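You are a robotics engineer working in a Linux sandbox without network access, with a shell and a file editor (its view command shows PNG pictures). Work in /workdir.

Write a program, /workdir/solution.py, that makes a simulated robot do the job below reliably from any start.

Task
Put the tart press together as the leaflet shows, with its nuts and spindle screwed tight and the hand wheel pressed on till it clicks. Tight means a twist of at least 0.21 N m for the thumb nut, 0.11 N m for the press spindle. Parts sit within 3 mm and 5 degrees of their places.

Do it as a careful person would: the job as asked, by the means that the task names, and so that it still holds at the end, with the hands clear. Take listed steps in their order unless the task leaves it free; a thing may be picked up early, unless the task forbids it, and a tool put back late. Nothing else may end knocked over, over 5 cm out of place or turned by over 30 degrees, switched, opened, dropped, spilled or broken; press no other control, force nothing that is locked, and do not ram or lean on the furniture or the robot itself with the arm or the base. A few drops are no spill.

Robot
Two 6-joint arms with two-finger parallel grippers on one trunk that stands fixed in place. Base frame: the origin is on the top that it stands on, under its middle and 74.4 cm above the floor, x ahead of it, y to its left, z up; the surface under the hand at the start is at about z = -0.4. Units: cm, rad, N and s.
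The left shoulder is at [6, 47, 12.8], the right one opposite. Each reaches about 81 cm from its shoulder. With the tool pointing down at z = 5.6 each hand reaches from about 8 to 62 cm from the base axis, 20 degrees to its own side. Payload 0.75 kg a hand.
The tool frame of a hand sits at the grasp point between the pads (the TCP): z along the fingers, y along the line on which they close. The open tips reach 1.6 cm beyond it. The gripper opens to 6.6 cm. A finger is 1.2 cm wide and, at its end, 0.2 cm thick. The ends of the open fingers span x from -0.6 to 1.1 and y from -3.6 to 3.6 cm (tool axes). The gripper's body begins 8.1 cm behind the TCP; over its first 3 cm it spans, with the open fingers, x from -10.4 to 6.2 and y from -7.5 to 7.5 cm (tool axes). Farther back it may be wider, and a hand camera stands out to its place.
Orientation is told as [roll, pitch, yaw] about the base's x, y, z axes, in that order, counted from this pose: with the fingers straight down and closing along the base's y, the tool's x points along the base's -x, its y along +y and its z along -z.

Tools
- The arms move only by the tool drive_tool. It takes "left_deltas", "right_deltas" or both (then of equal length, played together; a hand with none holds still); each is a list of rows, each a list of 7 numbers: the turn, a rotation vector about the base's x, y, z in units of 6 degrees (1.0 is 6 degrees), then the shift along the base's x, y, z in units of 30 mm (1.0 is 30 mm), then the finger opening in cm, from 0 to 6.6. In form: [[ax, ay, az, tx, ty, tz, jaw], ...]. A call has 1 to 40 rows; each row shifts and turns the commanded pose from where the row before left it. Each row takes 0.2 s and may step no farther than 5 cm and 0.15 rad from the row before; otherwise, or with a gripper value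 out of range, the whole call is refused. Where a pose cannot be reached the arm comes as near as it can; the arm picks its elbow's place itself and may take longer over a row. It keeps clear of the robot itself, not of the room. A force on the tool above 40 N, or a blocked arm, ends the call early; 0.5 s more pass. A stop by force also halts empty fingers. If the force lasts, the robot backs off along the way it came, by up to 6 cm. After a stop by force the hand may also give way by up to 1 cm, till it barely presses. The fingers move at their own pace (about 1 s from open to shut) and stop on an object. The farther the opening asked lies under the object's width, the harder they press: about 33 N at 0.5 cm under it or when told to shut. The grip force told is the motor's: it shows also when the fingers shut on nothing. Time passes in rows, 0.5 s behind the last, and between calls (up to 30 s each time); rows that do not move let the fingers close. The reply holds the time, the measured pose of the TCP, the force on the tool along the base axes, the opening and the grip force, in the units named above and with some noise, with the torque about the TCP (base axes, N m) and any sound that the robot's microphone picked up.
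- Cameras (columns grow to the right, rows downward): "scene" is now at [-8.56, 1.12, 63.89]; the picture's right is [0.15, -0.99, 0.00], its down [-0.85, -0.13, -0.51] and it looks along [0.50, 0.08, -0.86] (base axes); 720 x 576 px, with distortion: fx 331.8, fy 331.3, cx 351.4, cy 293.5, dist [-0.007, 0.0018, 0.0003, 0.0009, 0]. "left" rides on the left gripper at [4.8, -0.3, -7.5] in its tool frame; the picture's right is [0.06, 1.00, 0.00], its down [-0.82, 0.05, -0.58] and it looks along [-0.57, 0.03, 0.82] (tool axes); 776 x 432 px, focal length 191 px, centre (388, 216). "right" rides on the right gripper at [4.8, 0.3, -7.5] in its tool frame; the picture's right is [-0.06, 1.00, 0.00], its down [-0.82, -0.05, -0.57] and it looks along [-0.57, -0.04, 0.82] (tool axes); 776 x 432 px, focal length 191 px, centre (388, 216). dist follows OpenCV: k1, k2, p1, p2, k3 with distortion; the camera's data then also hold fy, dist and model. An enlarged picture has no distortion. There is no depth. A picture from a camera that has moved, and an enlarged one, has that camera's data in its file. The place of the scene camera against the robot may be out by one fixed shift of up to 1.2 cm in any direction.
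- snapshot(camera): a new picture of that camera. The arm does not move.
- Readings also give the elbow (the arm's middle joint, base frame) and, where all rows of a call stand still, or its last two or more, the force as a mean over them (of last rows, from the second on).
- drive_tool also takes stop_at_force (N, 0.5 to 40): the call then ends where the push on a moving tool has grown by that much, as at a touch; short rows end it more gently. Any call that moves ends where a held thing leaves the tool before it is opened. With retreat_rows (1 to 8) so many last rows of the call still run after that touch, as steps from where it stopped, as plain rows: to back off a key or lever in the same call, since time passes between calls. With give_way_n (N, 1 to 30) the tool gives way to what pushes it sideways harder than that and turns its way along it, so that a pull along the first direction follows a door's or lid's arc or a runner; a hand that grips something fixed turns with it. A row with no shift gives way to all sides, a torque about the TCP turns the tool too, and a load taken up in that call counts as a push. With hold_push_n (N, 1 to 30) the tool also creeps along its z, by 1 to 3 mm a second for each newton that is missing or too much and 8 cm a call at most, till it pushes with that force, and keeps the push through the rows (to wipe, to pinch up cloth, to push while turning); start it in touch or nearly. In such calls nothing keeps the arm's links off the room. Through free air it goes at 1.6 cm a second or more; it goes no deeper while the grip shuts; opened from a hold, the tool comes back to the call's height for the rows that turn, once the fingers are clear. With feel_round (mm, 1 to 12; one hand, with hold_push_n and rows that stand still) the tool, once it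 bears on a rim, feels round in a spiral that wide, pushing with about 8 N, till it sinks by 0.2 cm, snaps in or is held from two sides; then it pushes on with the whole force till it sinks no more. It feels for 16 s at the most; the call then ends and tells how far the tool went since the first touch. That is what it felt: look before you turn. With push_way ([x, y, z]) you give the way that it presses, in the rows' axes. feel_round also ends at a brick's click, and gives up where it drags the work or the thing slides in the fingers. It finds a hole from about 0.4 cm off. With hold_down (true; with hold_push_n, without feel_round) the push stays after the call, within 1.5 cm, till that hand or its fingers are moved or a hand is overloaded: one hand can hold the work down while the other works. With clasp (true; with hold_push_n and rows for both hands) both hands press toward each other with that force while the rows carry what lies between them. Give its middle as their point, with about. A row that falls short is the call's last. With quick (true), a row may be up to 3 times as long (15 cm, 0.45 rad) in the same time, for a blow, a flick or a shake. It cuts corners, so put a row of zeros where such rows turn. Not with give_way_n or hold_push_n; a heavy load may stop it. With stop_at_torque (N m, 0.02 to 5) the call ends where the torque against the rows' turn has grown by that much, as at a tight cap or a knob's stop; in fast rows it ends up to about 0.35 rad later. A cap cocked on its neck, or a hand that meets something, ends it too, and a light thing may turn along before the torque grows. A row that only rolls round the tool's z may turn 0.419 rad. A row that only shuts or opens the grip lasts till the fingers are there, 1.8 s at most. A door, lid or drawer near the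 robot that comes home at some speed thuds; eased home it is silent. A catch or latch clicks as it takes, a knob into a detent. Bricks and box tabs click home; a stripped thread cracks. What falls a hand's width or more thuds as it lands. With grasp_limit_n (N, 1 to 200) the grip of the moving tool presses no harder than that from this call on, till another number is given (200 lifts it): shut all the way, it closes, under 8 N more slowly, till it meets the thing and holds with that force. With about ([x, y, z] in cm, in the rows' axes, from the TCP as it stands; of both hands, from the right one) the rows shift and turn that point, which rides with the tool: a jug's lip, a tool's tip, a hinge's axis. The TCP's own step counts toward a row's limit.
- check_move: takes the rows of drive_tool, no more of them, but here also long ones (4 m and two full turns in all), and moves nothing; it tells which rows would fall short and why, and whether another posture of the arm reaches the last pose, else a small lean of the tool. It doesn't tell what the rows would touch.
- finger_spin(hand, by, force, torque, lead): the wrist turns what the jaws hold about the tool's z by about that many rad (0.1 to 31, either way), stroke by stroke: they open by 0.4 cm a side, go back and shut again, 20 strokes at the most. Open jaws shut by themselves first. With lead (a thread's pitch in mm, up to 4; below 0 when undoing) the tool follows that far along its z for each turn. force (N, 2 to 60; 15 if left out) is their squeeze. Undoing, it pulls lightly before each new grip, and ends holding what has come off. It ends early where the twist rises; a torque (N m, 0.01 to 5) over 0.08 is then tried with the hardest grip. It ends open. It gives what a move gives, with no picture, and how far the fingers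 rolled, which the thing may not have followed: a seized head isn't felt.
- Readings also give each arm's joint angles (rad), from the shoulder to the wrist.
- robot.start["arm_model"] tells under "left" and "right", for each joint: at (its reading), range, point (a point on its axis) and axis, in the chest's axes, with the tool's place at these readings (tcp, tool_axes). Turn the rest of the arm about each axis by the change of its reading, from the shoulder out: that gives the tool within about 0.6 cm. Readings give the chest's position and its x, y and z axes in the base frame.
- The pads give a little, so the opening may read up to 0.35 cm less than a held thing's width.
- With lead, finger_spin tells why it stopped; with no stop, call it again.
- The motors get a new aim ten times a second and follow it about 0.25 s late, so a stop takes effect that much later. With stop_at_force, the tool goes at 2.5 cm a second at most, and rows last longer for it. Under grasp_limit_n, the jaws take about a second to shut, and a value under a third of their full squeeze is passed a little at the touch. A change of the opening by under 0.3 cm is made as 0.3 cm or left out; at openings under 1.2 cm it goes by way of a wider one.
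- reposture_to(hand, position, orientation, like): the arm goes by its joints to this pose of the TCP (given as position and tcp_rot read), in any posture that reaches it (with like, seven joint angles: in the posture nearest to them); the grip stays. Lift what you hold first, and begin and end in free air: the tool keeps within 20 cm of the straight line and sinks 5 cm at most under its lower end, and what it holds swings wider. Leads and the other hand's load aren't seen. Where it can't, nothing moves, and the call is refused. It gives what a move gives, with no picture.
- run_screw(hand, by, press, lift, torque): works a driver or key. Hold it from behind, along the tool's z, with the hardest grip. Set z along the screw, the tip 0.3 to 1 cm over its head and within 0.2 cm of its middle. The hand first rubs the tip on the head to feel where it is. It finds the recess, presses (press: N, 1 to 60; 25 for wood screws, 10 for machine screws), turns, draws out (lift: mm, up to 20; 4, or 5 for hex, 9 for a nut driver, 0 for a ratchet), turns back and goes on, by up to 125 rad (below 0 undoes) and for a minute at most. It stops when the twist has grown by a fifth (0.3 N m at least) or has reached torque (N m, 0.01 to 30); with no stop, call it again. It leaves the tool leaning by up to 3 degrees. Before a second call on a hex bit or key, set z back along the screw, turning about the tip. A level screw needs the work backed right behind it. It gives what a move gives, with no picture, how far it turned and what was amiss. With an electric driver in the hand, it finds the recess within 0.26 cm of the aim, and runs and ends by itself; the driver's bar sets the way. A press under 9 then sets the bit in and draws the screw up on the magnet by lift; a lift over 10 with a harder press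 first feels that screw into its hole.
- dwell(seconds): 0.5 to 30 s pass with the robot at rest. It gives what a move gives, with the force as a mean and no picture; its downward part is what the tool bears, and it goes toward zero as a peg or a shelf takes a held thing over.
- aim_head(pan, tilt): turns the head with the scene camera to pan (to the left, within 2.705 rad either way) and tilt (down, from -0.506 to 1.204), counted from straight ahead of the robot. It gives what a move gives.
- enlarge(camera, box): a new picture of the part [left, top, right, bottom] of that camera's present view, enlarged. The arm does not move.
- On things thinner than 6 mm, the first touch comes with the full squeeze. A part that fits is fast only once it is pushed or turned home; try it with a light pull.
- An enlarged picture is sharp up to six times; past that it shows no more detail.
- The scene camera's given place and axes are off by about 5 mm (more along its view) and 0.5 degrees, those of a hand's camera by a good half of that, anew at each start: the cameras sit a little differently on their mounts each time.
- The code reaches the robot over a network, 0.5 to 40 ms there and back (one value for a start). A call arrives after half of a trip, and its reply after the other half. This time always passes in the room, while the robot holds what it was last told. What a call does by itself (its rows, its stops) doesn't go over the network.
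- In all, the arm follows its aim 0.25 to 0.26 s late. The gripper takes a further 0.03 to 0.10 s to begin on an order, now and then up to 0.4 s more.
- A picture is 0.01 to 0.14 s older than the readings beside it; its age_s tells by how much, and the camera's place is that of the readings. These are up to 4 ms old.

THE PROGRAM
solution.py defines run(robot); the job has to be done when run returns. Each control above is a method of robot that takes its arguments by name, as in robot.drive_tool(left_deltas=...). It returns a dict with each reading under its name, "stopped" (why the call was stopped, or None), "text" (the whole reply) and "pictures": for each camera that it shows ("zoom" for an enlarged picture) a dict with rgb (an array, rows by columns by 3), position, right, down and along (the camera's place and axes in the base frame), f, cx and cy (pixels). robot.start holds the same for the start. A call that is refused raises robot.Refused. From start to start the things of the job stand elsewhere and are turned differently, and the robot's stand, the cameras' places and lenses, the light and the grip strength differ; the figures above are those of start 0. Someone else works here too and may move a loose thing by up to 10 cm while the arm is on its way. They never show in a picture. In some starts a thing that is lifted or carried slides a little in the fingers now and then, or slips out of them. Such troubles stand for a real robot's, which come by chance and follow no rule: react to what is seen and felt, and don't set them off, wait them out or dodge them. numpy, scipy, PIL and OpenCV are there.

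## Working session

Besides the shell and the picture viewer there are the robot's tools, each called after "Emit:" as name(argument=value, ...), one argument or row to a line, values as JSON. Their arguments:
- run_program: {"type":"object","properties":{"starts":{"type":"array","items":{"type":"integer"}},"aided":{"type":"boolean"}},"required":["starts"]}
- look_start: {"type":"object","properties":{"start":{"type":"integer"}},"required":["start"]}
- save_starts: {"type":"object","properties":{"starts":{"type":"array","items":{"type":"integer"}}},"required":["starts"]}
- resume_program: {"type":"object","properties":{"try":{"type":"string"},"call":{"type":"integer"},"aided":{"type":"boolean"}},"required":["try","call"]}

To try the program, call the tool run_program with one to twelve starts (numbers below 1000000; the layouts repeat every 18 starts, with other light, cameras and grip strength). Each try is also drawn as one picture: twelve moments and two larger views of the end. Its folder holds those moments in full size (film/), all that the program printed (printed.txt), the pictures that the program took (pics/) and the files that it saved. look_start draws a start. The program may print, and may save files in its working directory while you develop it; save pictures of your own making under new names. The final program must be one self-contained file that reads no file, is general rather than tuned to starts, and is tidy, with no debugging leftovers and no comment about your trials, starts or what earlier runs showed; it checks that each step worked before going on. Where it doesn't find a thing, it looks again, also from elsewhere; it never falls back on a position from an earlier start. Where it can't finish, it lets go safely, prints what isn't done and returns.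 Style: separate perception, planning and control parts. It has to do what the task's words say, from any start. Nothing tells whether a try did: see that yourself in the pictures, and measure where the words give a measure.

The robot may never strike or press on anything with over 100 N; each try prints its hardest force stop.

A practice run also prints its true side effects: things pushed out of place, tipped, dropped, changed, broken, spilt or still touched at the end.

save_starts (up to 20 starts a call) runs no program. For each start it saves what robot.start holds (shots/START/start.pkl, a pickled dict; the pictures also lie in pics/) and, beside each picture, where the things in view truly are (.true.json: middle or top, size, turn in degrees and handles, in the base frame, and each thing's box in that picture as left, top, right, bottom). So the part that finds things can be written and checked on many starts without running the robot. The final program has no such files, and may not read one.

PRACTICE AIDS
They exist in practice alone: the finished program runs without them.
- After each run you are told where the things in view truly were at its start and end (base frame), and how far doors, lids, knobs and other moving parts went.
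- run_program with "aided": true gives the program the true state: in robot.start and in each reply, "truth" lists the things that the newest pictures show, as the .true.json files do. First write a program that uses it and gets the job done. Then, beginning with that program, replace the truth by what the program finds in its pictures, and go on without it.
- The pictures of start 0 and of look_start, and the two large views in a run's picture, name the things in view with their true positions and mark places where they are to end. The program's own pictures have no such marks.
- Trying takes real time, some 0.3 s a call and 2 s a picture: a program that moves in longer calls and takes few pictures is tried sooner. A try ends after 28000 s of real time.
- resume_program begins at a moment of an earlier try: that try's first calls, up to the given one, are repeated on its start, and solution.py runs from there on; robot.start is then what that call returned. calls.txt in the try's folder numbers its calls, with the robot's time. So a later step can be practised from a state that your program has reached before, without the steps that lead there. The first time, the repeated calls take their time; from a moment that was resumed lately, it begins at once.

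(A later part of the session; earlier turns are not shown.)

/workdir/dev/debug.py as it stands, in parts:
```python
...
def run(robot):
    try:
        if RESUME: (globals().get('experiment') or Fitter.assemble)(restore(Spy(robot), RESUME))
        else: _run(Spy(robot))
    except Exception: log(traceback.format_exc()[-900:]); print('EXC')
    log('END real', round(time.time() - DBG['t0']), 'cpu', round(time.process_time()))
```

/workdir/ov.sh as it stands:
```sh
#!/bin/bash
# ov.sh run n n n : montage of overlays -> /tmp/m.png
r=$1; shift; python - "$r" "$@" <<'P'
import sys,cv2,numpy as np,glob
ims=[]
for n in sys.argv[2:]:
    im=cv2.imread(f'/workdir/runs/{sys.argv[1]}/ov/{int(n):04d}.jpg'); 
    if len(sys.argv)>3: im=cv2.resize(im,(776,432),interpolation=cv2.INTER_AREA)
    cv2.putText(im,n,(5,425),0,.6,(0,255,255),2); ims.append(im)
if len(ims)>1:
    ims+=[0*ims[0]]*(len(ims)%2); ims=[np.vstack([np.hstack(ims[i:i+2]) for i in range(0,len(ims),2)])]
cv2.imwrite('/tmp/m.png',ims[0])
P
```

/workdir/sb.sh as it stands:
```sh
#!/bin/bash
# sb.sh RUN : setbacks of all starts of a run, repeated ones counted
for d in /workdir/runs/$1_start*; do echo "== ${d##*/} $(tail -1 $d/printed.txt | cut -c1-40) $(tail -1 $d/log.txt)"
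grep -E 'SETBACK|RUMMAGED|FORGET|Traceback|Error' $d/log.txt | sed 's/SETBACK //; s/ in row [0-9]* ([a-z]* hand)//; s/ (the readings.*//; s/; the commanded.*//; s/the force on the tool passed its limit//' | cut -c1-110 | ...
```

Emit:
run_program(
  starts=[36,37,39,40,41,43,45,47,48,50,51,53],
)

```text
start 36: the program ran to its end; ended at 1938 s after 1228 calls; force stops 0; side effects: none; picture: runs/037_start36/film.png
truly, at the start (base frame, cm): tart press base middle [39.3, 13.4, 7.6], turned -93.0 degrees; centring peg middle [48.9, 22.5, 0.1], turned 146.0 degrees; cup die middle [25.4, -15.6, 0.5], turned 174.0 degrees; fluted tart tin middle [47.6, -21.1, 0.3], turned -178.0 degrees; pillar spring middle [50.8, -13.9, 2.7], turned 16.0 degrees; guide bush middle [20.6, 16.3, 0.3], turned 64.0 degrees; shell punch middle [34.9, -15.5, 2.0], turned -53.0 degrees; centring peg middle [41.4, -6.4, 0.1], turned -138.0 degrees; cup die middle [25.7, 6.1, 0.5], turned 112.0 degrees; fluted tart tin middle [49.2, -1.5, 0.3], turned 118.0 degrees; pillar spring middle [27.5, -22.5, 2.7], turned 85.0 degrees; guide bush middle [17.6, 7.3, 0.3], turned 20.0 degrees; shell punch middle [9.9, -28.0, 2.0], turned 97.0 degrees; punch plate middle [16.9, 26.2, -0.2], turned 160.0 degrees; pressure bar middle [47.8, 37.3, -0.2], turned 132.0 degrees; press bridge middle [38.1, 40.4, 0.4], turned -89.0 degrees
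truly, at the end (base frame, cm): tart press base middle [39.3, 13.4, 7.6], turned -93.0 degrees; cup die middle [39.6, 17.0, 3.3], turned -154.0 degrees; fluted tart tin middle [39.6, 17.0, 4.3], turned -100.0 degrees; pillar spring middle [38.7, 3.7, 4.9], turned 126.0 degrees; guide bush middle [39.9, 23.0, 9.6], turned 100.0 degrees; shell punch middle [39.2, 9.6, 8.9], turned 5.0 degrees; cup die middle [39.1, 9.6, 3.3], turned -142.0 degrees; fluted tart tin middle [39.1, 9.6, 4.3], turned 98.0 degrees; pillar spring middle [39.9, 23.1, 4.9], turned 152.0 degrees; guide bush middle [38.8, 3.6, 9.6], turned 50.0 degrees; shell punch middle [39.5, 17.0, 8.9], turned 130.0 degrees; punch plate middle [39.3, 13.3, 9.0], turned 87.0 degrees; pressure bar middle [39.3, 13.4, 11.2], turned 87.0 degrees; press bridge middle [39.3, 13.4, 14.4], turned -93.0 degrees; thumb nut middle [39.8, 23.1, 15.6], turned 46.0 degrees; thumb nut middle [38.8, 3.7, 15.6], turned -118.0 degrees
The press is put together.

start 37: the program ran to its end; ended at 1712 s after 1351 calls; force stops 0; side effects: none; picture: runs/037_start37/film.png
truly, at the start (base frame, cm): tart press base middle [36.1, 3.9, 8.3], turned -90.0 degrees; centring peg middle [12.5, 20.2, 0.8], turned 163.0 degrees; cup die middle [24.3, 2.7, 1.2], turned 35.0 degrees; fluted tart tin middle [43.1, -24.2, 1.0], turned -92.0 degrees; pillar spring middle [35.4, -40.9, 3.4], turned 13.0 degrees; guide bush middle [25.8, -5.5, 1.0], turned -164.0 degrees; shell punch middle [40.6, -16.3, 2.7], turned 92.0 degrees; centring peg middle [34.1, -11.9, 0.8], turned -98.0 degrees; cup die middle [8.5, -14.7, 1.2], turned -36.0 degrees; fluted tart tin middle [22.5, -30.0, 1.0], turned -3.0 degrees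; pillar spring middle [15.7, -34.6, 3.4], turned -153.0 degrees; guide bush middle [10.9, -2.8, 1.0], turned -75.0 degrees; shell punch middle [55.0, -29.4, 2.7], turned -62.0 degrees; punch plate middle [21.8, 38.2, 0.5], turned -87.0 degrees; pressure bar middle [41.2, 23.6, 0.5], turned 165.0 degrees; press bridge middle [30.3, 37.4, 1.1], turned -82.0 degrees
truly, at the end (base frame, cm): tart press base middle [36.1, 3.9, 8.3], turned -90.0 degrees; cup die middle [36.2, 0.1, 4.0], turned 155.0 degrees; fluted tart tin middle [36.1, 0.1, 5.0], turned -100.0 degrees; pillar spring middle [36.2, -5.8, 5.6], turned 135.0 degrees; guide bush middle [36.1, -5.7, 10.3], turned -157.0 degrees; shell punch middle [36.1, 0.2, 9.6], turned 99.0 degrees; cup die middle [36.1, 7.7, 4.0], turned -162.0 degrees; fluted tart tin middle [36.1, 7.6, 5.0], turned -88.0 degrees; pillar spring middle [36.1, 13.7, 5.6], turned -146.0 degrees; guide bush middle [36.1, 13.6, 10.3], turned -77.0 degrees; shell punch middle [36.1, 7.6, 9.6], turned 19.0 degrees; punch plate middle [36.1, 3.9, 9.7], turned 90.0 degrees; pressure bar middle [36.1, 3.8, 11.9], turned 90.0 degrees; press bridge middle [36.1, 3.9, 15.1], turned -90.0 degrees; thumb nut middle [36.1, -5.8, 16.3], turned -120.0 degrees; thumb nut middle [36.0, 13.6, 16.3], turned 123.0 degrees
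The press is put together.

start 39: the program ran to its end; ended at 1488 s after 1112 calls; force stops 0; side effects: none; picture: runs/037_start39/film.png
truly, at the start (base frame, cm): tart press base middle [31.3, 5.9, 8.0], turned 77.0 degrees; centring peg middle [49.0, 14.1, 0.5], turned -60.0 degrees; cup die middle [35.9, -22.2, 1.0], turned -64.0 degrees; fluted tart tin middle [9.8, -5.0, 0.7], turned -82.0 degrees; pillar spring middle [42.7, -12.7, 3.2], turned -103.0 degrees; guide bush middle [49.0, -2.0, 0.8], turned 138.0 degrees; shell punch middle [26.6, -19.4, 2.4], turned 26.0 degrees; centring peg middle [17.8, 12.3, 0.5], turned -4.0 degrees; cup die middle [48.0, -32.4, 1.0], turned 86.0 degrees; fluted tart tin middle [12.4, -24.0, 0.7], turned -125.0 degrees; pillar spring middle [24.0, -11.1, 3.2], turned 6.0 degrees; guide bush middle [13.8, 12.6, 0.8], turned 89.0 degrees; shell punch middle [55.7, -20.8, 2.4], turned 144.0 degrees; punch plate middle [24.9, 37.1, 0.3], turned 73.0 degrees; pressure bar middle [56.7, 40.8, 0.3], turned -13.0 degrees; press bridge middle [5.7, 19.4, 0.9], turned -93.0 degrees
truly, at the end (base frame, cm): tart press base middle [31.3, 5.9, 8.0], turned 77.0 degrees; cup die middle [30.5, 2.3, 3.8], turned -130.0 degrees; fluted tart tin middle [30.5, 2.3, 4.7], turned -98.0 degrees; pillar spring middle [33.5, 15.5, 5.4], turned -39.0 degrees; guide bush middle [29.2, -3.5, 10.0], turned 159.0 degrees; shell punch middle [30.6, 2.3, 9.3], turned 34.0 degrees; cup die middle [32.2, 9.6, 3.8], turned -157.0 degrees; fluted tart tin middle [32.3, 9.6, 4.7], turned 82.0 degrees; pillar spring middle [29.3, -3.5, 5.4], turned 6.0 degrees; guide bush middle [33.5, 15.4, 10.0], turned 113.0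 degrees; shell punch middle [32.2, 9.5, 9.3], turned -128.0 degrees; punch plate middle [31.4, 5.9, 9.5], turned 77.0 degrees; pressure bar middle [31.4, 5.8, 11.7], turned -103.0 degrees; press bridge middle [31.4, 5.9, 14.9], turned -103.0 degrees; thumb nut middle [29.2, -3.5, 16.1], turned -142.0 degrees; thumb nut middle [33.5, 15.4, 16.1], turned 7.0 degrees
The press is put together.

start 40: the program ran to its end; ended at 1334 s after 1037 calls; force stops 0; side effects: none; picture: runs/037_start40/film.png
truly, at the start (base frame, cm): tart press base middle [38.3, 36.7, 7.9], turned -88.0 degrees; centring peg middle [19.9, 37.3, 0.4], turned 23.0 degrees; cup die middle [49.0, 13.7, 0.9], turned -90.0 degrees; fluted tart tin middle [21.1, 10.7, 0.6], turned -9.0 degrees; pillar spring middle [34.4, 19.8, 3.0], turned 44.0 degrees; guide bush middle [34.9, 6.9, 0.7], turned -171.0 degrees; shell punch middle [61.2, 1.4, 2.3], turned -24.0 degrees; centring peg middle [48.4, 30.7, 0.4], turned -4.0 degrees; cup die middle [36.3, -7.3, 0.9], turned 159.0 degrees; fluted tart tin middle [47.8, -7.2, 0.6], turned -168.0 degrees; pillar spring middle [10.8, 19.0, 3.0], turned -27.0 degrees; guide bush middle [19.9, 29.7, 0.7], turned -7.0 degrees; shell punch middle [49.7, 4.5, 2.3], turned 147.0 degrees; punch plate middle [20.9, 73.9, 0.2], turned 54.0 degrees; pressure bar middle [44.5, 57.8, 0.2], turned -69.0 degrees; press bridge middle [35.5, 65.2, 0.8], turned -90.0 degrees
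truly, at the end (base frame, cm): tart press base middle [38.3, 36.7, 7.9], turned -88.0 degrees; cup die middle [38.5, 33.0, 3.7], turned 98.0 degrees; fluted tart tin middle [38.4, 33.0, 4.6], turned 5.0 degrees; pillar spring middle [38.6, 27.1, 5.2], turned 70.0 degrees; guide bush middle [37.9, 46.4, 9.9], turned -128.0 degrees; shell punch middle [38.2, 40.5, 9.2], turned -108.0 degrees; cup die middle [38.1, 40.4, 3.7], turned -55.0 degrees; fluted tart tin middle [38.2, 40.4, 4.6], turned -16.0 degrees; pillar spring middle [37.8, 46.4, 5.2], turned 119.0 degrees; guide bush middle [38.7, 27.0, 9.9], turned 4.0 degrees; shell punch middle [38.5, 33.0, 9.2], turned 171.0 degrees; punch plate middle [38.3, 36.8, 9.3], turned -88.0 degrees; pressure bar middle [38.3, 36.7, 11.5], turned -88.0 degrees; press bridge middle [38.3, 36.8, 14.8], turned 92.0 degrees; thumb nut middle [38.7, 27.0, 16.0], turned -64.0 degrees; thumb nut middle [37.9, 46.4, 16.0], turned 68.0 degrees
The press is put together.

start 41: the program ran to its end; ended at 1610 s after 1226 calls; force stops 0; side effects: none; picture: runs/037_start41/film.png
truly, at the start (base frame, cm): tart press base middle [35.2, 4.9, 7.9], turned -84.0 degrees; centring peg middle [22.9, 10.5, 0.4], turned -125.0 degrees; cup die middle [16.1, 4.2, 0.9], turned 98.0 degrees; fluted tart tin middle [21.4, -22.3, 0.6], turned 76.0 degrees; pillar spring middle [14.3, -23.2, 3.1], turned -143.0 degrees; guide bush middle [48.7, 8.1, 0.7], turned 39.0 degrees; shell punch middle [16.2, -10.1, 2.3], turned 145.0 degrees; centring peg middle [8.5, 8.9, 0.4], turned 71.0 degrees; cup die middle [30.4, -29.7, 0.9], turned 119.0 degrees; fluted tart tin middle [55.1, -25.6, 0.6], turned 4.0 degrees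; pillar spring middle [31.9, -17.3, 3.1], turned 72.0 degrees; guide bush middle [41.2, -17.1, 0.7], turned -179.0 degrees; shell punch middle [47.0, -1.4, 2.3], turned -3.0 degrees; punch plate middle [21.3, 32.1, 0.2], turned -119.0 degrees; pressure bar middle [52.1, 39.1, 0.2], turned -134.0 degrees; press bridge middle [33.3, 42.6, 0.8], turned -91.0 degrees
truly, at the end (base frame, cm): tart press base middle [35.2, 4.9, 7.9], turned -84.0 degrees; cup die middle [35.7, 1.1, 3.7], turned -127.0 degrees; fluted tart tin middle [35.7, 1.2, 4.6], turned -38.0 degrees; pillar spring middle [34.2, 14.6, 5.3], turned -108.0 degrees; guide bush middle [34.2, 14.5, 9.9], turned 28.0 degrees; shell punch middle [34.8, 8.6, 9.2], turned 158.0 degrees; cup die middle [34.9, 8.6, 3.7], turned 50.0 degrees; fluted tart tin middle [34.9, 8.6, 4.6], turned 47.0 degrees; pillar spring middle [36.2, -4.8, 5.3], turned 83.0 degrees; guide bush middle [36.3, -4.7, 9.9], turned -168.0 degrees; shell punch middle [35.6, 1.2, 9.2], turned -4.0 degrees; punch plate middle [35.2, 4.8, 9.4], turned 96.0 degrees; pressure bar middle [35.3, 4.9, 11.6], turned 96.0 degrees; press bridge middle [35.3, 4.9, 14.8], turned -84.0 degrees; thumb nut middle [34.2, 14.5, 16.0], turned -170.0 degrees; thumb nut middle [36.2, -4.8, 16.0], turned -164.0 degrees
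The press is put together.

start 43: the program ran to its end; ended at 1862 s after 1463 calls; force stops 0; side effects: none; picture: runs/037_start43/film.png
truly, at the start (base frame, cm): tart press base middle [39.8, 10.7, 8.2], turned 62.0 degrees; centring peg middle [0.5, 17.1, 0.8], turned -41.0 degrees; cup die middle [36.1, -24.0, 1.2], turned -165.0 degrees; fluted tart tin middle [36.7, -13.8, 0.9], turned -38.0 degrees; pillar spring middle [48.8, -15.3, 3.4], turned 4.0 degrees; guide bush middle [24.7, -21.2, 1.0], turned -136.0 degrees; shell punch middle [60.3, -17.5, 2.6], turned -118.0 degrees; centring peg middle [44.5, -10.8, 0.8], turned -119.0 degrees; cup die middle [16.7, -30.7, 1.2], turned -116.0 degrees; fluted tart tin middle [18.9, -7.6, 0.9], turned 131.0 degrees; pillar spring middle [36.2, -33.8, 3.4], turned -57.0 degrees; guide bush middle [46.0, -23.2, 1.0], turned 13.0 degrees; shell punch middle [28.0, -29.8, 2.6], turned 105.0 degrees; punch plate middle [22.1, 36.5, 0.5], turned -83.0 degrees; pressure bar middle [18.6, 13.9, 0.5], turned 129.0 degrees; press bridge middle [30.0, 42.3, 1.1], turned -75.0 degrees
truly, at the end (base frame, cm): tart press base middle [39.8, 10.7, 8.2], turned 62.0 degrees; cup die middle [38.1, 7.4, 4.0], turned -26.0 degrees; fluted tart tin middle [38.0, 7.3, 4.9], turned -10.0 degrees; pillar spring middle [35.2, 2.1, 5.6], turned 26.0 degrees; guide bush middle [35.2, 2.2, 10.2], turned 139.0 degrees; shell punch middle [38.0, 7.5, 9.5], turned -149.0 degrees; cup die middle [41.6, 13.9, 4.0], turned -98.0 degrees; fluted tart tin middle [41.6, 13.9, 4.9], turned 24.0 degrees; pillar spring middle [44.4, 19.4, 5.6], turned 137.0 degrees; guide bush middle [44.4, 19.3, 10.2],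 turned 102.0 degrees; shell punch middle [41.5, 14.0, 9.5], turned 153.0 degrees; punch plate middle [39.8, 10.8, 9.7], turned -118.0 degrees; pressure bar middle [39.8, 10.6, 11.9], turned 62.0 degrees; press bridge middle [39.8, 10.7, 15.1], turned -118.0 degrees; thumb nut middle [8.0, 13.0, 0.7], turned -70.0 degrees; thumb nut middle [35.2, 2.2, 16.3], turned -124.0 degrees
Not fitted: nut, nut, spindle, wheel.

start 45: the program ran to its end; ended at 1628 s after 1201 calls; force stops 0; side effects: none; picture: runs/037_start45/film.png
truly, at the start (base frame, cm): tart press base middle [38.0, 4.1, 8.1], turned -95.0 degrees; centring peg middle [35.0, -12.9, 0.6], turned 76.0 degrees; cup die middle [18.3, -12.4, 1.1], turned 118.0 degrees; fluted tart tin middle [49.1, -9.0, 0.8], turned -117.0 degrees; pillar spring middle [44.8, -22.9, 3.3], turned -39.0 degrees; guide bush middle [44.4, 21.5, 0.9], turned 40.0 degrees; shell punch middle [27.3, -23.9, 2.5], turned -19.0 degrees; centring peg middle [46.5, -2.5, 0.6], turned -10.0 degrees; cup die middle [18.3, -1.9, 1.1], turned 89.0 degrees; fluted tart tin middle [28.6, -14.4, 0.8], turned -87.0 degrees; pillar spring middle [39.3, -17.9, 3.3], turned -72.0 degrees; guide bush middle [51.0, 2.9, 0.9], turned -8.0 degrees; shell punch middle [24.9, -37.3, 2.5], turned 142.0 degrees; punch plate middle [19.5, 32.5, 0.4], turned -166.0 degrees; pressure bar middle [66.1, 35.7, 0.4], turned -50.0 degrees; press bridge middle [38.5, 36.2, 1.0], turned -102.0 degrees
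truly, at the end (base frame, cm): tart press base middle [38.0, 4.1, 8.1], turned -95.0 degrees; cup die middle [38.4, 7.6, 3.9], turned -128.0 degrees; fluted tart tin middle [37.8, 0.4, 4.8], turned -99.0 degrees; pillar spring middle [38.9, 13.8, 5.5], turned -76.0 degrees; guide bush middle [39.0, 13.7, 10.1], turned -23.0 degrees; shell punch middle [37.7, 0.4, 9.4], turned -16.0 degrees; cup die middle [37.8, 0.3, 3.9], turned 118.0 degrees; fluted tart tin middle [38.4, 7.7, 4.8], turned 9.0 degrees; pillar spring middle [37.1, -5.7, 5.5], turned -57.0 degrees; guide bush middle [37.1, -5.6, 10.2], turned -80.0 degrees; shell punch middle [38.4, 7.8, 9.4], turned 120.0 degrees; punch plate middle [38.0, 4.1, 9.6], turned -95.0 degrees; pressure bar middle [38.1, 4.1, 11.8], turned -95.0 degrees; press bridge middle [38.0, 4.1, 15.0], turned 85.0 degrees; thumb nut middle [38.9, 13.7, 16.2], turned -151.0 degrees; thumb nut middle [37.1, -5.6, 16.2], turned -106.0 degrees
The press is put together.

start 47: the program ran to its end; ended at 1795 s after 1385 calls; force stops 0; side effects: none; picture: runs/037_start47/film.png
truly, at the start (base frame, cm): tart press base middle [38.6, 2.4, 7.8], turned -95.0 degrees; centring peg middle [45.6, 34.3, 0.3], turned -10.0 degrees; cup die middle [14.5, -24.3, 0.7], turned -73.0 degrees; fluted tart tin middle [24.2, -29.7, 0.5], turned 126.0 degrees; pillar spring middle [38.2, -39.9, 2.9], turned 135.0 degrees; guide bush middle [35.0, -14.3, 0.5], turned -4.0 degrees; shell punch middle [47.1, -18.3, 2.2], turned 56.0 degrees; centring peg middle [26.1, -9.7, 0.3], turned -166.0 degrees; cup die middle [9.9, -11.5, 0.7], turned 51.0 degrees; fluted tart tin middle [24.0, 3.2, 0.5], turned 160.0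 degrees; pillar spring middle [30.9, -21.4, 2.9], turned 65.0 degrees; guide bush middle [25.5, 10.7, 0.5], turned 67.0 degrees; shell punch middle [35.3, -30.1, 2.2], turned -87.0 degrees; punch plate middle [12.4, 24.4, 0.0], turned -139.0 degrees; pressure bar middle [50.8, 17.3, 0.0], turned 108.0 degrees; press bridge middle [37.5, 31.1, 0.6], turned -95.0 degrees
truly, at the end (base frame, cm): tart press base middle [38.7, 2.4, 7.8], turned -95.0 degrees; cup die middle [39.0, 6.2, 3.5], turned 20.0 degrees; fluted tart tin middle [39.1, 6.3, 4.5], turned -118.0 degrees; pillar spring middle [39.5, 12.2, 5.1], turned -131.0 degrees; guide bush middle [37.8, -7.3, 9.8], turned -80.0 degrees; shell punch middle [38.4, -1.3, 9.1], turned 79.0 degrees; cup die middle [38.4, -1.2, 3.5], turned 98.0 degrees; fluted tart tin middle [38.4, -1.2, 4.5], turned 162.0 degrees; pillar spring middle [37.9, -7.4, 5.1], turned 78.0 degrees; guide bush middle [39.5, 12.1, 9.8], turned -27.0 degrees; shell punch middle [39.0, 6.1, 9.1], turned -21.0 degrees; punch plate middle [38.7, 2.5, 9.2], turned 85.0 degrees; pressure bar middle [38.7, 2.3, 11.4], turned 85.0 degrees; press bridge middle [38.6, 2.5, 14.6], turned 85.0 degrees; thumb nut middle [37.9, -7.3, 15.8], turned -161.0 degrees; thumb nut middle [39.4, 12.1, 15.8], turned 0.0 degrees
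The press is put together.

start 48: the program ran to its end; ended at 1734 s after 1216 calls; force stops 0; side effects: none; picture: runs/037_start48/film.png
truly, at the start (base frame, cm): tart press base middle [36.7, 9.1, 7.8], turned -88.0 degrees; centring peg middle [45.5, 33.4, 0.3], turned 96.0 degrees; cup die middle [24.2, -8.4, 0.8], turned -85.0 degrees; fluted tart tin middle [33.7, -10.5, 0.5], turned 105.0 degrees; pillar spring middle [26.2, -21.9, 3.0], turned 77.0 degrees; guide bush middle [23.1, 4.4, 0.6], turned 119.0 degrees; shell punch middle [47.8, -26.5, 2.2], turned 87.0 degrees; centring peg middle [46.1, 1.4, 0.3], turned 87.0 degrees; cup die middle [9.4, -17.3, 0.8], turned 73.0 degrees; fluted tart tin middle [45.6, -18.0, 0.5], turned -133.0 degrees; pillar spring middle [37.6, -31.6, 3.0], turned 41.0 degrees; guide bush middle [8.2, 2.1, 0.6], turned 24.0 degrees; shell punch middle [19.0, -38.1, 2.2], turned -174.0 degrees; punch plate middle [17.3, 28.7, 0.1], turned -11.0 degrees; pressure bar middle [35.0, 29.1, 0.1], turned -86.0 degrees; press bridge middle [26.6, 55.4, 0.7], turned -11.0 degrees
truly, at the end (base frame, cm): tart press base middle [36.7, 9.1, 7.8], turned -88.0 degrees; cup die middle [36.9, 5.2, 3.6], turned -56.0 degrees; fluted tart tin middle [37.0, 5.2, 4.5], turned 130.0 degrees; pillar spring middle [37.1, -0.7, 5.2], turned -8.0 degrees; guide bush middle [37.1, -0.6, 9.9], turned 101.0 degrees; shell punch middle [36.8, 5.4, 9.1], turned 132.0 degrees; cup die middle [36.6, 12.7, 3.6], turned -145.0 degrees; fluted tart tin middle [36.5, 12.7, 4.5], turned -74.0 degrees; pillar spring middle [36.4, 18.8, 5.2], turned 102.0 degrees; guide bush middle [36.4, 18.7, 9.8], turned 112.0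 degrees; shell punch middle [36.5, 12.8, 9.1], turned -121.0 degrees; punch plate middle [36.7, 9.1, 9.3], turned -88.0 degrees; pressure bar middle [36.7, 9.2, 11.5], turned 92.0 degrees; press bridge middle [36.7, 9.1, 14.7], turned 92.0 degrees; thumb nut middle [37.1, -0.6, 15.9], turned 5.0 degrees; thumb nut middle [36.3, 18.8, 15.9], turned -20.0 degrees
The press is put together.

start 50: the program ran to its end; ended at 810 s after 527 calls; force stops 0; side effects: none; picture: runs/037_start50/film.png
truly, at the start (base frame, cm): tart press base middle [33.1, 13.0, 8.2], turned -92.0 degrees; centring peg middle [16.3, 27.9, 0.7], turned 170.0 degrees; cup die middle [23.9, -13.8, 1.1], turned -146.0 degrees; fluted tart tin middle [60.3, -17.0, 0.9], turned -55.0 degrees; pillar spring middle [26.1, -6.1, 3.3], turned 71.0 degrees; guide bush middle [19.4, 13.3, 0.9], turned 103.0 degrees; shell punch middle [11.2, -2.1, 2.6], turned -80.0 degrees; centring peg middle [23.1, 17.7, 0.7], turned -83.0 degrees; cup die middle [23.1, -30.4, 1.1], turned -76.0 degrees; fluted tart tin middle [40.4, -7.6, 0.9], turned -13.0 degrees; pillar spring middle [17.8, -3.8, 3.3], turned 152.0 degrees; guide bush middle [31.8, -14.6, 0.9], turned -121.0 degrees; shell punch middle [44.9, 3.5, 2.6], turned 175.0 degrees; punch plate middle [21.2, 51.3, 0.4], turned 94.0 degrees; pressure bar middle [38.9, 33.2, 0.4], turned 96.0 degrees; press bridge middle [31.7, 43.6, 1.0], turned -90.0 degrees
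truly, at the end (base frame, cm): tart press base middle [33.1, 13.0, 8.2], turned -92.0 degrees; cup die middle [33.0, 9.2, 3.9], turned -121.0 degrees; fluted tart tin middle [33.1, 16.7, 4.9], turned -121.0 degrees; pillar spring middle [32.6, 3.4, 5.5], turned 90.0 degrees; guide bush middle [32.7, 3.2, 10.2], turned 111.0 degrees; shell punch middle [11.2, -2.1, 2.6], turned -80.0 degrees; cup die middle [33.2, 16.6, 3.9], turned -31.0 degrees; fluted tart tin middle [33.0, 9.2, 4.9], turned -8.0 degrees; pillar spring middle [33.5, 22.8, 5.5], turned -176.0 degrees; guide bush middle [31.8, -14.6, 0.9], turned -121.0 degrees; shell punch middle [44.9, 3.5, 2.6], turned 175.0 degrees; punch plate middle [33.1, 12.9, 9.6], turned 87.0 degrees; pressure bar middle [38.9, 33.2, 0.4], turned 96.0 degrees; press bridge middle [31.7, 43.6, 1.0], turned -90.0 degrees; thumb nut middle [46.6, 37.3, 0.6], turned -89.0 degrees; thumb nut middle [60.5, 41.4, 0.6], turned 165.0 degrees
Not fitted: bush, punch, punch, bar, bridge, nut, nut, spindle, wheel.

start 51: the program did not end by itself; ended at 26 s after 10 calls; force stops 0; side effects: none; picture: runs/037_start51/film.png
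truly, at the start (base frame, cm): tart press base middle [32.2, 5.9, 7.5], turned -84.0 degrees; centring peg middle [41.1, 19.8, 0.0], turned -28.0 degrees; cup die middle [41.3, -22.4, 0.4], turned 70.0 degrees; fluted tart tin middle [36.1, -12.8, 0.2], turned 90.0 degrees; pillar spring middle [11.0, -4.0, 2.6], turned 159.0 degrees; guide bush middle [20.8, 16.7, 0.2], turned 94.0 degrees; shell punch middle [53.0, -35.5, 1.9], turned 9.0 degrees; centring peg middle [29.0, -11.2, 0.0], turned -71.0 degrees; cup die middle [22.6, -18.6, 0.4], turned -19.0 degrees; fluted tart tin middle [18.5, 2.6, 0.2], turned 87.0 degrees; pillar spring middle [22.4, -30.2, 2.6], turned 71.0 degrees; guide bush middle [13.1, -24.6, 0.2], turned -130.0 degrees; shell punch middle [27.2, -37.0, 1.9], turned -111.0 degrees; punch plate middle [7.7, 32.5, -0.3], turned -169.0 degrees; pressure bar middle [39.8, 27.4, -0.3], turned -162.0 degrees; press bridge middle [26.2, 38.4, 0.3], turned -82.0 degrees
truly, at the end (base frame, cm): tart press base middle [32.2, 5.9, 7.5], turned -84.0 degrees; centring peg middle [41.1, 19.8, 0.0], turned -28.0 degrees; cup die middle [41.3, -22.4, 0.4], turned 70.0 degrees; fluted tart tin middle [36.1, -12.8, 0.2], turned 90.0 degrees; pillar spring middle [11.0, -4.0, 2.6], turned 159.0 degrees; guide bush middle [20.8, 16.7, 0.2], turned 94.0 degrees; shell punch middle [53.0, -35.5, 1.9], turned 9.0 degrees; centring peg middle [29.0, -11.2, 0.0], turned -71.0 degrees; cup die middle [22.6, -18.6, 0.4], turned -19.0 degrees; fluted tart tin middle [18.5, 2.6, 0.2], turned 87.0 degrees; pillar spring middle [22.4, -30.2, 2.6], turned 71.0 degrees; guide bush middle [13.1, -24.6, 0.2], turned -130.0 degrees; shell punch middle [27.2, -37.0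, 1.9], turned -111.0 degrees; punch plate middle [7.7, 32.5, -0.3], turned -169.0 degrees; pressure bar middle [39.8, 27.4, -0.3], turned -162.0 degrees; press bridge middle [26.2, 38.4, 0.3], turned -82.0 degrees

start 53: the program ran to its end; ended at 1766 s after 1409 calls; force stops 0; side effects: none; picture: runs/037_start53/film.png
truly, at the start (base frame, cm): tart press base middle [34.7, 11.2, 7.4], turned -98.0 degrees; centring peg middle [18.5, 12.5, -0.1], turned -25.0 degrees; cup die middle [47.6, 9.9, 0.4], turned 68.0 degrees; fluted tart tin middle [12.9, -16.3, 0.1], turned -86.0 degrees; pillar spring middle [19.8, -11.1, 2.6], turned -55.0 degrees; guide bush middle [21.8, 6.5, 0.2], turned 131.0 degrees; shell punch middle [37.4, -11.4, 1.8], turned -136.0 degrees; centring peg middle [43.0, 27.9, -0.1], turned 69.0 degrees; cup die middle [15.1, -29.4, 0.4], turned 117.0 degrees; fluted tart tin middle [46.2, -24.0, 0.1], turned -47.0 degrees; pillar spring middle [53.0, -29.5, 2.6], turned -6.0 degrees; guide bush middle [8.9, 24.6, 0.2], turned -31.0 degrees; shell punch middle [54.9, -13.1, 1.8], turned 11.0 degrees; punch plate middle [19.9, 54.6, -0.3], turned -89.0 degrees; pressure bar middle [44.4, 37.4, -0.3], turned 50.0 degrees; press bridge middle [35.4, 40.4, 0.3], turned -94.0 degrees
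truly, at the end (base frame, cm): tart press base middle [34.2, 11.1, 7.4], turned -100.0 degrees; cup die middle [33.5, 7.4, 3.2], turned 158.0 degrees; fluted tart tin middle [33.6, 7.4, 4.1], turned -76.0 degrees; pillar spring middle [32.4, 1.4, 4.8], turned -35.0 degrees; guide bush middle [32.5, 1.5, 9.5], turned 142.0 degrees; shell punch middle [33.6, 7.4, 8.7], turned -126.0 degrees; cup die middle [34.9, 14.7, 3.2], turned 154.0 degrees; fluted tart tin middle [34.8, 14.8, 4.1], turned 9.0 degrees; pillar spring middle [35.8, 20.6, 4.8], turned 71.0 degrees; guide bush middle [35.9, 20.6, 9.4], turned -59.0 degrees; shell punch middle [34.8, 14.7, 8.7], turned -157.0 degrees; punch plate middle [34.2, 11.1, 8.9], turned 80.0 degrees; pressure bar middle [34.3, 11.0, 11.1], turned -100.0 degrees; press bridge middle [34.2, 11.1, 14.3], turned -100.0 degrees; thumb nut middle [8.3, 13.2, -0.1], turned -101.0 degrees; thumb nut middle [32.5, 1.5, 15.5], turned -76.0 degrees
Not fitted: nut, nut, spindle, wheel.
```

```bash
cd /workdir; ./sb.sh 037 | cut -c1-700; cat runs/037_start51/printed.txt | tail; tail -3 runs/037_start51/log.txt; ls runs/037_start51; tail -3 runs/037_start51/calls.txt | cut -c1-200
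```

```text
== 037_start36 The press is put together. 1228|1938 END real 3371 cpu 153
== 037_start37 The press is put together. 1351|1712 END real 3426 cpu 137
== 037_start39 The press is put together. 1112|1488 END real 2697 cpu 138
  143|199 FORGET die [356.3 -230.5 0.0 0.0 0.0 0.1] 
  143|199 the die isn't where it was 
  346|459 the right arm was stopped: the held thing left the tool 
  347|461 FORGET spring [427.5 -135.2 38.1 -0.3 -0.2 -0.6] 
== 037_start40 The press is put together. 1037|1334 END real 2476 cpu 111
  326|434 the left arm was stopped: the held thing left the tool 
  327|436 FORGET spring [200.7 201.8 71.6 -0.2 0.5 14.7] 
== 037_start41 The press is put together. 1226|1610 END real 3195 cpu 128
== 037_start43 Not fitted: nut, nut, spindle, wheel. 1463|1862 END real 3277 cpu 181
  924|1234 FORGET nut [352.1 21.1 163.8 0.5 0.8 17.4] 
  924|1234 the nut has left its thread 
  979|1304 the nut doesn't go home x7
== 037_start45 The press is put together. 1201|1628 END real 2840 cpu 145
== 037_start47 The press is put together. 1385|1795 END real 3064 cpu 150
  430|604 FORGET bush [358.8 -145.5 0.0 0.0 0.0 0.1] 
  430|604 the bush isn't where it was 
  981|1285 the nut was missed by the fingers 
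== 037_start48 The press is put together. 1216|1734 END real 2918 cpu 207
  693|918 there is no free way for the left arm x6
  1115|1589 the right arm was stopped: the held thing left the tool 
  1116|1591 FORGET wheel [300.6 -120.4 88.2 -0.2 -0.3 13.0] 
== 037_start50 Not fitted: bush, punch, punch, bar, bri 527|810 END real 1948 cpu 969
  491|658 FORGET bush [316.6 -145.1 0.0 0.0 0.0 0.2] 
  491|658 the bush offers no grasp x2
  499|695 FORGET bush [316.7 -144.8 0.0 0.0 0.0 0.2] 
  508|761 FORGET bush [332.1 -150.4 9.1 -59.5 19.8 69.3] 
  508|761 the bush isn't where it was x2
  519|804 FORGET bush [331.6 -151.8 9.1 -56.9 22.9 63.2] 
  527|810 RUMMAGED bush [95.5 5.2 23.0 0.2 -0.1 -87.6] 
  527|810 no hand reaches the bush x10
== 037_start51  9|11 detect scene missing ['peg'] new
== 037_start53 Not fitted: nut, nut, spindle, wheel. 1409|1766 END real 3052 cpu 168
  561|728 FORGET bush [86.4 244.7 0.0 0.0 0.0 0.1] 
  561|728 the bush isn't where it was 
  967|1218 the left arm was stopped: the held thing left the tool x4
  994|1251 the nut doesn't sit in its place 
  1009|1276 FORGET nut [321.6 12.0 180.0 1.5 -1.0 63.3] 
  1018|1283 RUMMAGED nut [-98.2 9.1 156.5 0.0 0.1 -82.3] 
  1032|1313 FORGET nut [327.5 12.9 179.6 1.5 -4.9 -2.1] 
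  1042|1324 RUMMAGED nut [-98.1 8.7 156.5 0.0 0.1 -82.2] 
  1056|1352 FORGET nut [322.5 12.1 182.2 0.9 0.8 0.4] 
  1065|1360 RUMMAGED nut [-97.9 8.7 156.5 -0.1 0.0 -82.3] 
  1078|1392 the right arm was stopped: the held thing left the tool 
  1079|1394 FORGET nut [321.8 13.1 186.1 1.1 0.3 1.0] 
  1142|1465 the nut doesn't go home x4
9|11 detect scene missing ['peg'] new leaflet[48.4 7.6] base[31.7 5.6] peg[28.4 -11.4] die[22.0 -18.8] die[40.6 -22.6] tin[18.0 2.4] tin[35.4 -13.1] spring[10.5 -4.2] spring[21.7 -30.4] plate[7.4 32.3] bush[20.4 16.5] bush[12.5 -24.8] punch[26.5 -37.1] punch[52.2 -35.8] bar[39.4 27.1] bridge[25.8 38.1] nut[43.5 3.8] nut[16.0 24.1] spindle[49.0 35.7] wheel[31.4 -24.6] block[34.5 42.1]
9|11 detect scene missing ['peg'] new
calls.txt
film
film.png
log.txt
ov
pics
printed.txt
rec.pkl
solution.py
8 10.7 s enlarge
9 10.8 s enlarge
10 26.3 s drive_tool
```

```bash
cd /workdir && cat /sys/fs/cgroup/memory.events /sys/fs/cgroup/memory.max /sys/fs/cgroup/memory.peak 2>&1; dmesg 2>&1 | tail -3; free -m; cat runs/037_start51/printed.txt; cat src/g_detect.py
```

```text
cat: /sys/fs/cgroup/memory.events: No such file or directory
cat: /sys/fs/cgroup/memory.max: No such file or directory
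cat: /sys/fs/cgroup/memory.peak: No such file or directory
bash: line 501: dmesg: command not found
               total        used        free      shared  buff/cache   available
Mem:            3984         369        3162          13         691        3615
Swap:              0           0           0
# ======================================================================
# Perception: finding things and free room on the table
# ======================================================================

FINE_SHIFTS = np.mgrid[-4:5, -4:5, :1].reshape(3, -1).T * 0.17


def map_index(points):
    cells = np.clip(np.rint(points[..., :2] - MAP_LOW).astype(int), 0, np.array(MAP_SIZE) - 1)
    return cells[..., 0], cells[..., 1]


def morphed(mask, operation, radius):
    return cv2.morphologyEx(mask.astype(np.uint8), operation, disc(radius)) > 0


def within(points, low, high):
    return ((points[..., :len(low)] >= low) & (points[..., :len(low)] <= high)).all(-1)


@functools.lru_cache(maxsize=None)
def sketch(shape, direction):
    """A few of the edges that a shape shows from afar."""
    eye = 50 * unit(np.array(direction) + 0.01)
    edges = shape.edges(eye, 0.35 + 0.08 * shape.bound)
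    return edges[~shape.hides(edges[:, :3] + 0.05 * edges[:, 6:9], eye)]


class Find:
    def __init__(self, kind, frame, score):
        self.kind, self.pose, self.score = kind, frame, score
        self.skin = carried(frame, SHAPES[kind].skin)

    def overlaps(self, skin):
        near = cKDTree(skin).query(self.skin, distance_upper_bound=0.6)[0] < 0.6
        return near.sum() > 0.25 * min(len(skin), len(self.skin))


class View:
    """A picture in which things are looked for on the table: first by colour, then by their edges."""

    GOOD_SCORE = 0.6

    def __init__(self, world, picture):
        self.world, self.picture = world, picture
        self.layers = functools.lru_cache(picture.edge_layers)
        self._refresh(world.known())
        logs = np.log(cv2.GaussianBlur(picture.rgb, (0, 0), 1.2).astype(np.float32) + 10)
        red, green, blue = cv2.split(logs - self._table_tone(logs))
        light, warm, tint = (red + green + blue) / 3, red - blue, np.abs(red + blue - 2 * green)
        shade = np.clip(-light, 0, 1)
        contrast = cv2.morphologyEx(light, cv2.MORPH_GRADIENT, disc(3))
        plain = (warm > -1.1) & (tint < 0.45) & (light > -1.3)
        pale = plain & ((warm < -0.07) | (light > 0.15))
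        self.masks = {
            "green": (red - green < -0.3) & (green - blue > -0.45) & (green > -1.3),
            "blue": (green - blue < -0.35) & (warm < -0.75) & (blue > -0.6),
            "yellow": (green - blue > 0.4) & (red - green < 0.7) & (red > -1.2),
            "red": red - green > 0.55,
            "dark": np.maximum(red, green) < -0.5,
            "brown": (warm > -0.1) & (light < -0.15) | (warm > 0.12),
            "pale": pale,
            "metal": pale | plain & (contrast > 0.2) & (warm < 0.25),
            "printed": morphed(contrast > 0.3, cv2.MORPH_DILATE, 8),
            "table": (light > -0.75) & (light < 0.25) & (warm > -0.15) & (warm < 0.13 + 1.1 * shade)
            & (tint < 0.09 + 0.3 * shade) & (contrast < 0.25),
            "foreign": (contrast > 0.3) | (tint > 0.4) | (light < -0.9)}

    def _refresh(self, known):
        """Takes up what the world has learnt about the camera, and which things are not to be looked among."""
        self.back = inverse(self.world.camera(self.picture))
        self.projection = np.r_[np.c_[self.picture.focal * np.eye(2), self.picture.centre], [UP]] @ self.back[:3]
        self.free = np.pad((~self.taken(known, 0.3) & (self.picture.covered == 0))[2:-2, 2:-2], 2)

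    def _flat_cells(self, points):
        if not points.size:
            return np.zeros(points.shape[:-1], int)
        pixels = cv2.perspectiveTransform(points.reshape(-1, 1, 3).astype(np.float32), self.projection)
        column, row = (np.clip(pixels[..., i] + 0.5, 0, self.picture.size[i] - 1).astype(np.int32) for i in (0, 1))
        return (row * int(self.picture.size[0]) + column).reshape(points.shape[:-1])

    def cells(self, points):
        seen = carried(self.back, points)
        row, column, shown = self.picture.cells(self.picture.pixels(seen))
        return row, column, shown & (seen[..., 2] > 2.5)

    def _table_tone(self, logs):
        """The colour of the bare table at each pixel, followed outward from the middle of the work place."""
        row, column, shown = self.cells(MAP_CELLS)
        colours = cv2.blur(logs, (5, 5))[row, column]
        inner = shown & within(MAP_CELLS, (0, -30), (50, 55))
        if inner.sum() < 50:
            return np.median(logs, (0, 1))
        tone = np.broadcast_to(np.median(colours[inner], 0), colours.shape)
        for _ in range(12):
            off = colours - tone
            light = off.mean(2, keepdims=True)
            weights = inner * np.exp(-(light[..., 0] / 0.25) ** 2 - (((off - light) / 0.06) ** 2).sum(2))
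            sums = cv2.GaussianBlur(np.dstack([colours * weights[..., None], weights]), (0, 0), 4)
            tone = (sums[..., :3] + 1e-4 * tone) / (sums[..., 3:] + 1e-4)
            inner = shown & morphed(morphed(weights > 0.3, cv2.MORPH_OPEN, 1), cv2.MORPH_DILATE, 6)
        ground = np.array([[0, 1, MAP_LOW[0]], [1, 0, MAP_LOW[1]], [0, 0, 0], [0, 0, 1]])
        return cv2.warpPerspective(tone.astype(np.float32), self.projection @ ground,
                                   tuple(map(int, self.picture.size)), borderMode=cv2.BORDER_REPLICATE)

    def taken(self, things, margin):
        """The pixels that show some things."""
        mask = np.zeros(self.picture.rgb.shape[:2], np.uint8)
        for thing in things:
            frame = self.back @ self.world.pose(thing)
            for solid in thing.shape.solids:
                points = carried(frame, solid.skin(2.0))
                points = points[points[:, 2] > 2.5]
                if len(points):
                    hull = cv2.convexHull(self.picture.pixels(points).astype(np.int32))
                    cv2.fillConvexPoly(mask, hull, 1)
                    cv2.polylines(mask, [hull], True, 1, 1 + int(2 * margin * self.picture.focal / points[:, 2].mean()))
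        return mask > 0

    def find(self, things, rests_of, low=(-12, -60), high=(80, 95), among=()):
        """The poses of as many of the things as are found between two corners, in the rests that rests_of gives.
        They may lie among some of the known things, but clear of the others."""
        known = [thing for thing in self.world.known() if thing not in among]
        self._refresh(known)
        finds = [find for kind in dict.fromkeys(thing.kind for thing in things) for rest in rests_of(kind)
                 for find in self._candidates(kind, rest, low, high)
                 if find.score > self.GOOD_SCORE - 0.05 * (kind == "spindle") and self._is_credible(find)]
        skins, found = [carried(self.world.pose(thing), thing.shape.skin) for thing in known], {}
        for find in sorted(finds, key=lambda find: -find.score - 0.03 * (find.pose[2, 2] > 0.99)):
            waiting = [thing for thing in things if thing.kind == find.kind and thing not in found]
            if waiting and not any(find.overlaps(skin) for skin in skins):
                found[waiting[0]] = find
                skins.append(find.skin)
        return found

    def _is_credible(self, find):
        """Whether a find is on the table, clear of its clutter, and has not been looked at twice in vain."""
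        world, place = self.world, find.pose[:3, 3]
        return (sum(kind == find.kind and flat_distance(place, other) < 1.5 for kind, other in world.refuted) < 2
                and (not world.bare.any() or morphed(world.bare, cv2.MORPH_DILATE, 12)[map_index(place)])
                and not world.clutter[map_index(place)])

    def _share(self, points, mask):
        cells = self._flat_cells(points)
        shown = self.free.take(cells)
        return (mask.take(cells) & shown).sum(-1) / np.maximum(shown.sum(-1), 0.3 * points.shape[-2])

    def _candidates(self, kind, rest, low, high):
        shape, mask = SHAPES[kind], self.masks[COLOURS[kind]]
        step, yaws, tipped = 0.5 + 0.01 * shape.bound, np.zeros(1), abs(rest[2, 2]) < 0.99
        if kind == "leaflet":
            yaws, low, high = np.arange(-0.3, 0.31, 0.03), (35, -20), (75, 60)
        elif tipped or not shape.round:
            yaws = np.arange(0, np.pi * (1 + tipped), 0.7 / shape.bound)
        probes = carried(rest, shape.skin[np.random.default_rng(0).permutation(len(shape.skin))[:24]])
        middle, on_table = carried(rest, shape.middle), carried(rest, shape.skin)[:, 2].min() < 0.2
        inside, outside = probes - 0.25 * unit(probes - middle), probes + 3.5 * unit((probes - middle) * (1, 3, 0))
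        row, column, shown = self.cells(MAP_CELLS + middle)
        coloured = morphed(mask & self.free, cv2.MORPH_OPEN, 3)[row, column] & shown
        places = np.mgrid[low[0]:high[0]:step, low[1]:high[1]:step, :1].reshape(3, -1).T
        places = places[morphed(coloured, cv2.MORPH_DILATE, 1 + int(shape.bound / 2))[map_index(places)]]
        tries = []
        for yaw in yaws:
            turn = about_z(yaw).T
            kept = places[self._share(places[:, None] + inside[:6] @ turn, mask) > 0.3]
            shares = (self._share(kept[:, None] + inside @ turn, mask)
                      - 0.6 * self._share(kept[:, None] + outside @ turn, mask) * (kind != "leaflet"))
            kept, shares = kept[shares > 0.33], shares[shares > 0.33]
            patches = np.floor(kept[:, :2] / 30) @ (1, 100)
            for patch in np.unique(patches):
                chosen = np.flatnonzero(patches == patch)
                chosen = chosen[np.argsort(-shares[chosen])[:800]]
                group, centre = kept[chosen], kept[chosen].mean(0)
                scores = (self._edge_scores(shape, upright(centre, yaw) @ rest, group - centre, [0], 5)[0]
                          + 0.4 * shares[chosen])
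                for _ in range(4):
                    best = np.argmax(scores)
                    tries.append((scores[best], upright(group[best], yaw) @ rest))
                    scores = scores - 9 * (np.linalg.norm(group - group[best], axis=1) < 2)
        turns, finer = np.array([0, -0.25, 0.25, -0.5, 0.5])[:1 + 4 * (len(yaws) > 1)] / shape.bound, []
        for _, frame in sorted(tries, key=lambda entry: -entry[0])[:10 + len(yaws)]:
            scores = self._edge_scores(shape, frame, FINE_SHIFTS, turns, 2)
            turn, shift = np.unravel_index(np.argmax(scores), scores.shape)
            finer.append((scores.max(), pose(frame[:3, 3] + FINE_SHIFTS[shift], about_z(turns[turn]) @ frame[:3, :3])))
        for _, frame in sorted(finer, key=lambda entry: -entry[0])[:7]:
            frame, score = self._settle(shape, frame)
            colour, table = (self._share(carried(frame @ inverse(rest), points), self.masks[name])
                             for points, name in ((inside, COLOURS[kind]), (outside, "table")))
            yield Find(kind, frame, score - 0.6 * max(0.65 - colour, 0) - 0.2 * max(0.5 - table, 0) * on_table)

    def _edge_scores(self, shape, frame, shifts, turns, slack):
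        """For each turn and shift of a pose: how many of the shape's edges have their like nearby."""
        edges = sketch(shape, tuple(np.rint(4 * unit(inverse(self.back @ frame)[:3, 3]))))
        layer = layer_of(Outline(self.picture, self.back @ frame, edges).normals)
        points = np.array([edges[:, :3] @ (about_z(turn) @ frame[:3, :3]).T for turn in turns]) + frame[:3, 3]
        cells = self._flat_cells(points.astype(np.float32)[:, None] + shifts.astype(np.float32)[:, None])
        values = np.where(self.free.take(cells), self.layers(slack).take(cells + layer * self.free.size), 90)
        return values @ edges[:, 9] / edges[:, 9].sum() / 255

    def _settle(self, shape, frame):
        """Slides a shape on the table till its edges fit.  Gives its pose and how well they do."""
        height, score = frame[2, 3], 0.0
        for doubts in ((2.0, 1.6, 1.2), (0.9, 0.6, 0.4, 0.2)):
            edges, share = self.world.shown_edges(self.picture, shape, frame, most=200)
            if edges[:, 9].sum() < 8:
                return frame, 0.0
            outline = Outline(self.picture, self.back @ frame, edges)
            outline.probe(self.picture, 2 * doubts[0] + 2)
            ways = np.diag([0, 0, 0, 0, 0, 0, 0.6])
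            ways[:6, :6] = np.kron(np.eye(2), frame[:3, :3].T) * (1, 1, 0.04 * shape.bound, 0.01, 0.01, 0.2)
            change = np.zeros(7)
            for doubt in doubts:
                stiffness, force, _ = outline.pull(ways @ change, doubt)
                change += np.linalg.solve(ways.T @ stiffness @ ways + np.eye(7), ways.T @ force - change)
            change = ways @ change
            frame = nudged(frame, change[:6])
            row, column, _ = self.picture.cells(outline.pixels + outline.flow @ change[:6])
            aligned = np.average(self.layers(1)[layer_of(outline.normals), row, column], weights=outline.weights) / 255
            score = (outline.clearness(change) + aligned) / 2 - 0.4 * max(0.6 - share, 0)
        ray = frame[:3, 3] - inverse(self.back)[:3, 3]
        return shifted(frame, ray * (height - frame[2, 3]) / ray[2]), score + 0.008 * min(shape.bound, 15)

    def terrain(self):
        """For each cell of the map: how high anything foreign may stand there, and whether it is bare table."""
        self._refresh(self.world.known())
        row, column, shown = self.cells(MAP_CELLS)
        taken = self.taken(self.world.known(), 1.0)[row, column]
        bare = morphed(self.masks["table"], cv2.MORPH_ERODE, 2)[row, column] & shown & ~taken
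        labels = cv2.connectedComponents(morphed(bare, cv2.MORPH_OPEN, 1).astype(np.uint8), connectivity=4)[1]
        table = (labels > 0) & np.isin(labels, labels[within(MAP_CELLS, (5, -30), (45, 55))])
        places = np.concatenate([MAP_CELLS[table]] + [carried(self.world.pose(thing), thing.shape.skin) + 4
                                                     for thing in self.world.known()])
        axes = self.world.pose(self.world.of_kind("leaflet")[0])[:3, :2]
        outside = (MAP_CELLS @ axes - (places @ axes).max(0)).max(2)
        own = np.any([within(MAP_CELLS, arm.shoulder[:2] - 14, arm.shoulder[:2] + 14)
                      for arm in self.world.arms.values()], 0)
        open_ground = shown & ~taken & ~own & (MAP_CELLS[..., 0] > 8) & (outside < -5)
        foreign = morphed(self.masks["foreign"], cv2.MORPH_DILATE, 4)[row, column] & open_ground
        rising = morphed(morphed(foreign, cv2.MORPH_CLOSE, 3) & open_ground & ~table, cv2.MORPH_OPEN, 1)
        heights, eye = WALL * (outside > 1), inverse(self.back)[:3, 3]
        for height in range(1, 28):
            heights[rising] = height
            rising &= ~table[map_index(eye + (MAP_CELLS - eye) * eye[2] / (eye[2] - height))]
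        inside = cv2.fillConvexPoly(np.zeros(MAP_SIZE, np.uint8), cv2.convexHull(np.argwhere(table)[:, ::-1].copy()), 1)
        return heights, (inside > 0) & (heights == 0) & (table | taken)
```

```bash
cd /workdir && sed -i "s/'cpu', round(time.process_time()))/'cpu', round(time.process_time()), 'MB', __import__('resource').getrusage(0).ru_maxrss \/\/ 1000)/" dev/debug.py; awk -F'|' '$1>=486' runs/037_start50/log.txt | cut -c1-220 | head -24; ls runs/037_start50/st | sort -n | tr '\n' ' '; ./ov.sh 037_start50 499
```

```text
487|654   desc 13 to -0.70 got 0.03 [-0.3 -0.2 2.1 1.4 -0.3] [0.3 -2.2 35.4]
491|658   look tool [-0.3 -0.0 -0.2 0.0 0.0 0.1] base 0.85 [0.1 -0.2 -0.0] bush 0.89 [-1.0 -0.0 0.4 -0.5 0.6 -0.0]
491|658 pressed [-98.0 -0.0 92.4 0.6 0.5 -0.0]
491|658 STEP bush 9.7
491|658 FORGET bush [316.6 -145.1 0.0 0.0 0.0 0.2]
491|658 SETBACK the bush offers no grasp
492|690 STEP recovered
499|695 detect scene missing [] new bush[31.7 -14.5]
499|695 detect scene missing [] new
499|695 FORGET bush [316.7 -144.8 0.0 0.0 0.0 0.2]
499|695 SETBACK the bush offers no grasp
499|695 STEP recovered
505|695 detect scene missing [] new bush[33.2 -15.0]
505|695 detect scene missing [] new
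505|695 take bush right cost 0.6 [317.9 -144.8 28.7 4.5 -1.8 158.5] [0.9 0.4 1.8 -0.1 1.0 1.3]
507|761   look tool [0.0 0.8 -0.3 -0.0 -0.0 -0.1] base 0.00 [0.0 0.1 0.0] bush 0.55 [-1.7 -0.3 -1.2 0.8 1.1 0.1]
508|761   look tool [0.0 0.1 -0.1 0.0 0.0 -0.0] base 0.00 [0.1 0.0 0.0] bush 0.57 [-2.7 0.1 -1.6 1.2 4.8 -2.7]
508|761 FORGET bush [332.1 -150.4 9.1 -59.5 19.8 69.3]
508|761 SETBACK the bush isn't where it was
509|763 STEP recovered
516|769 detect scene missing [] new bush[33.2 -15.2]
516|769 detect scene missing [] new
516|769 take bush right cost 0.6 [313.4 -143.3 28.4 4.1 -1.9 -24.9] [0.9 0.4 1.8 -0.1 1.0 -1.7]
518|804   look tool [-0.1 -0.1 -0.4 0.0 -0.0 0.0] base 0.78 [-0.0 0.0 -0.0] bush 0.33 [-0.0 0.0 0.0 -0.0 0.0 0.0]
first.pkl 30.pkl 84.pkl 135.pkl 167.pkl 227.pkl 252.pkl 310.pkl 351.pkl 392.pkl 426.pkl 491.pkl 492.pkl 499.pkl 509.pkl 520.pkl 527.pkl 
```

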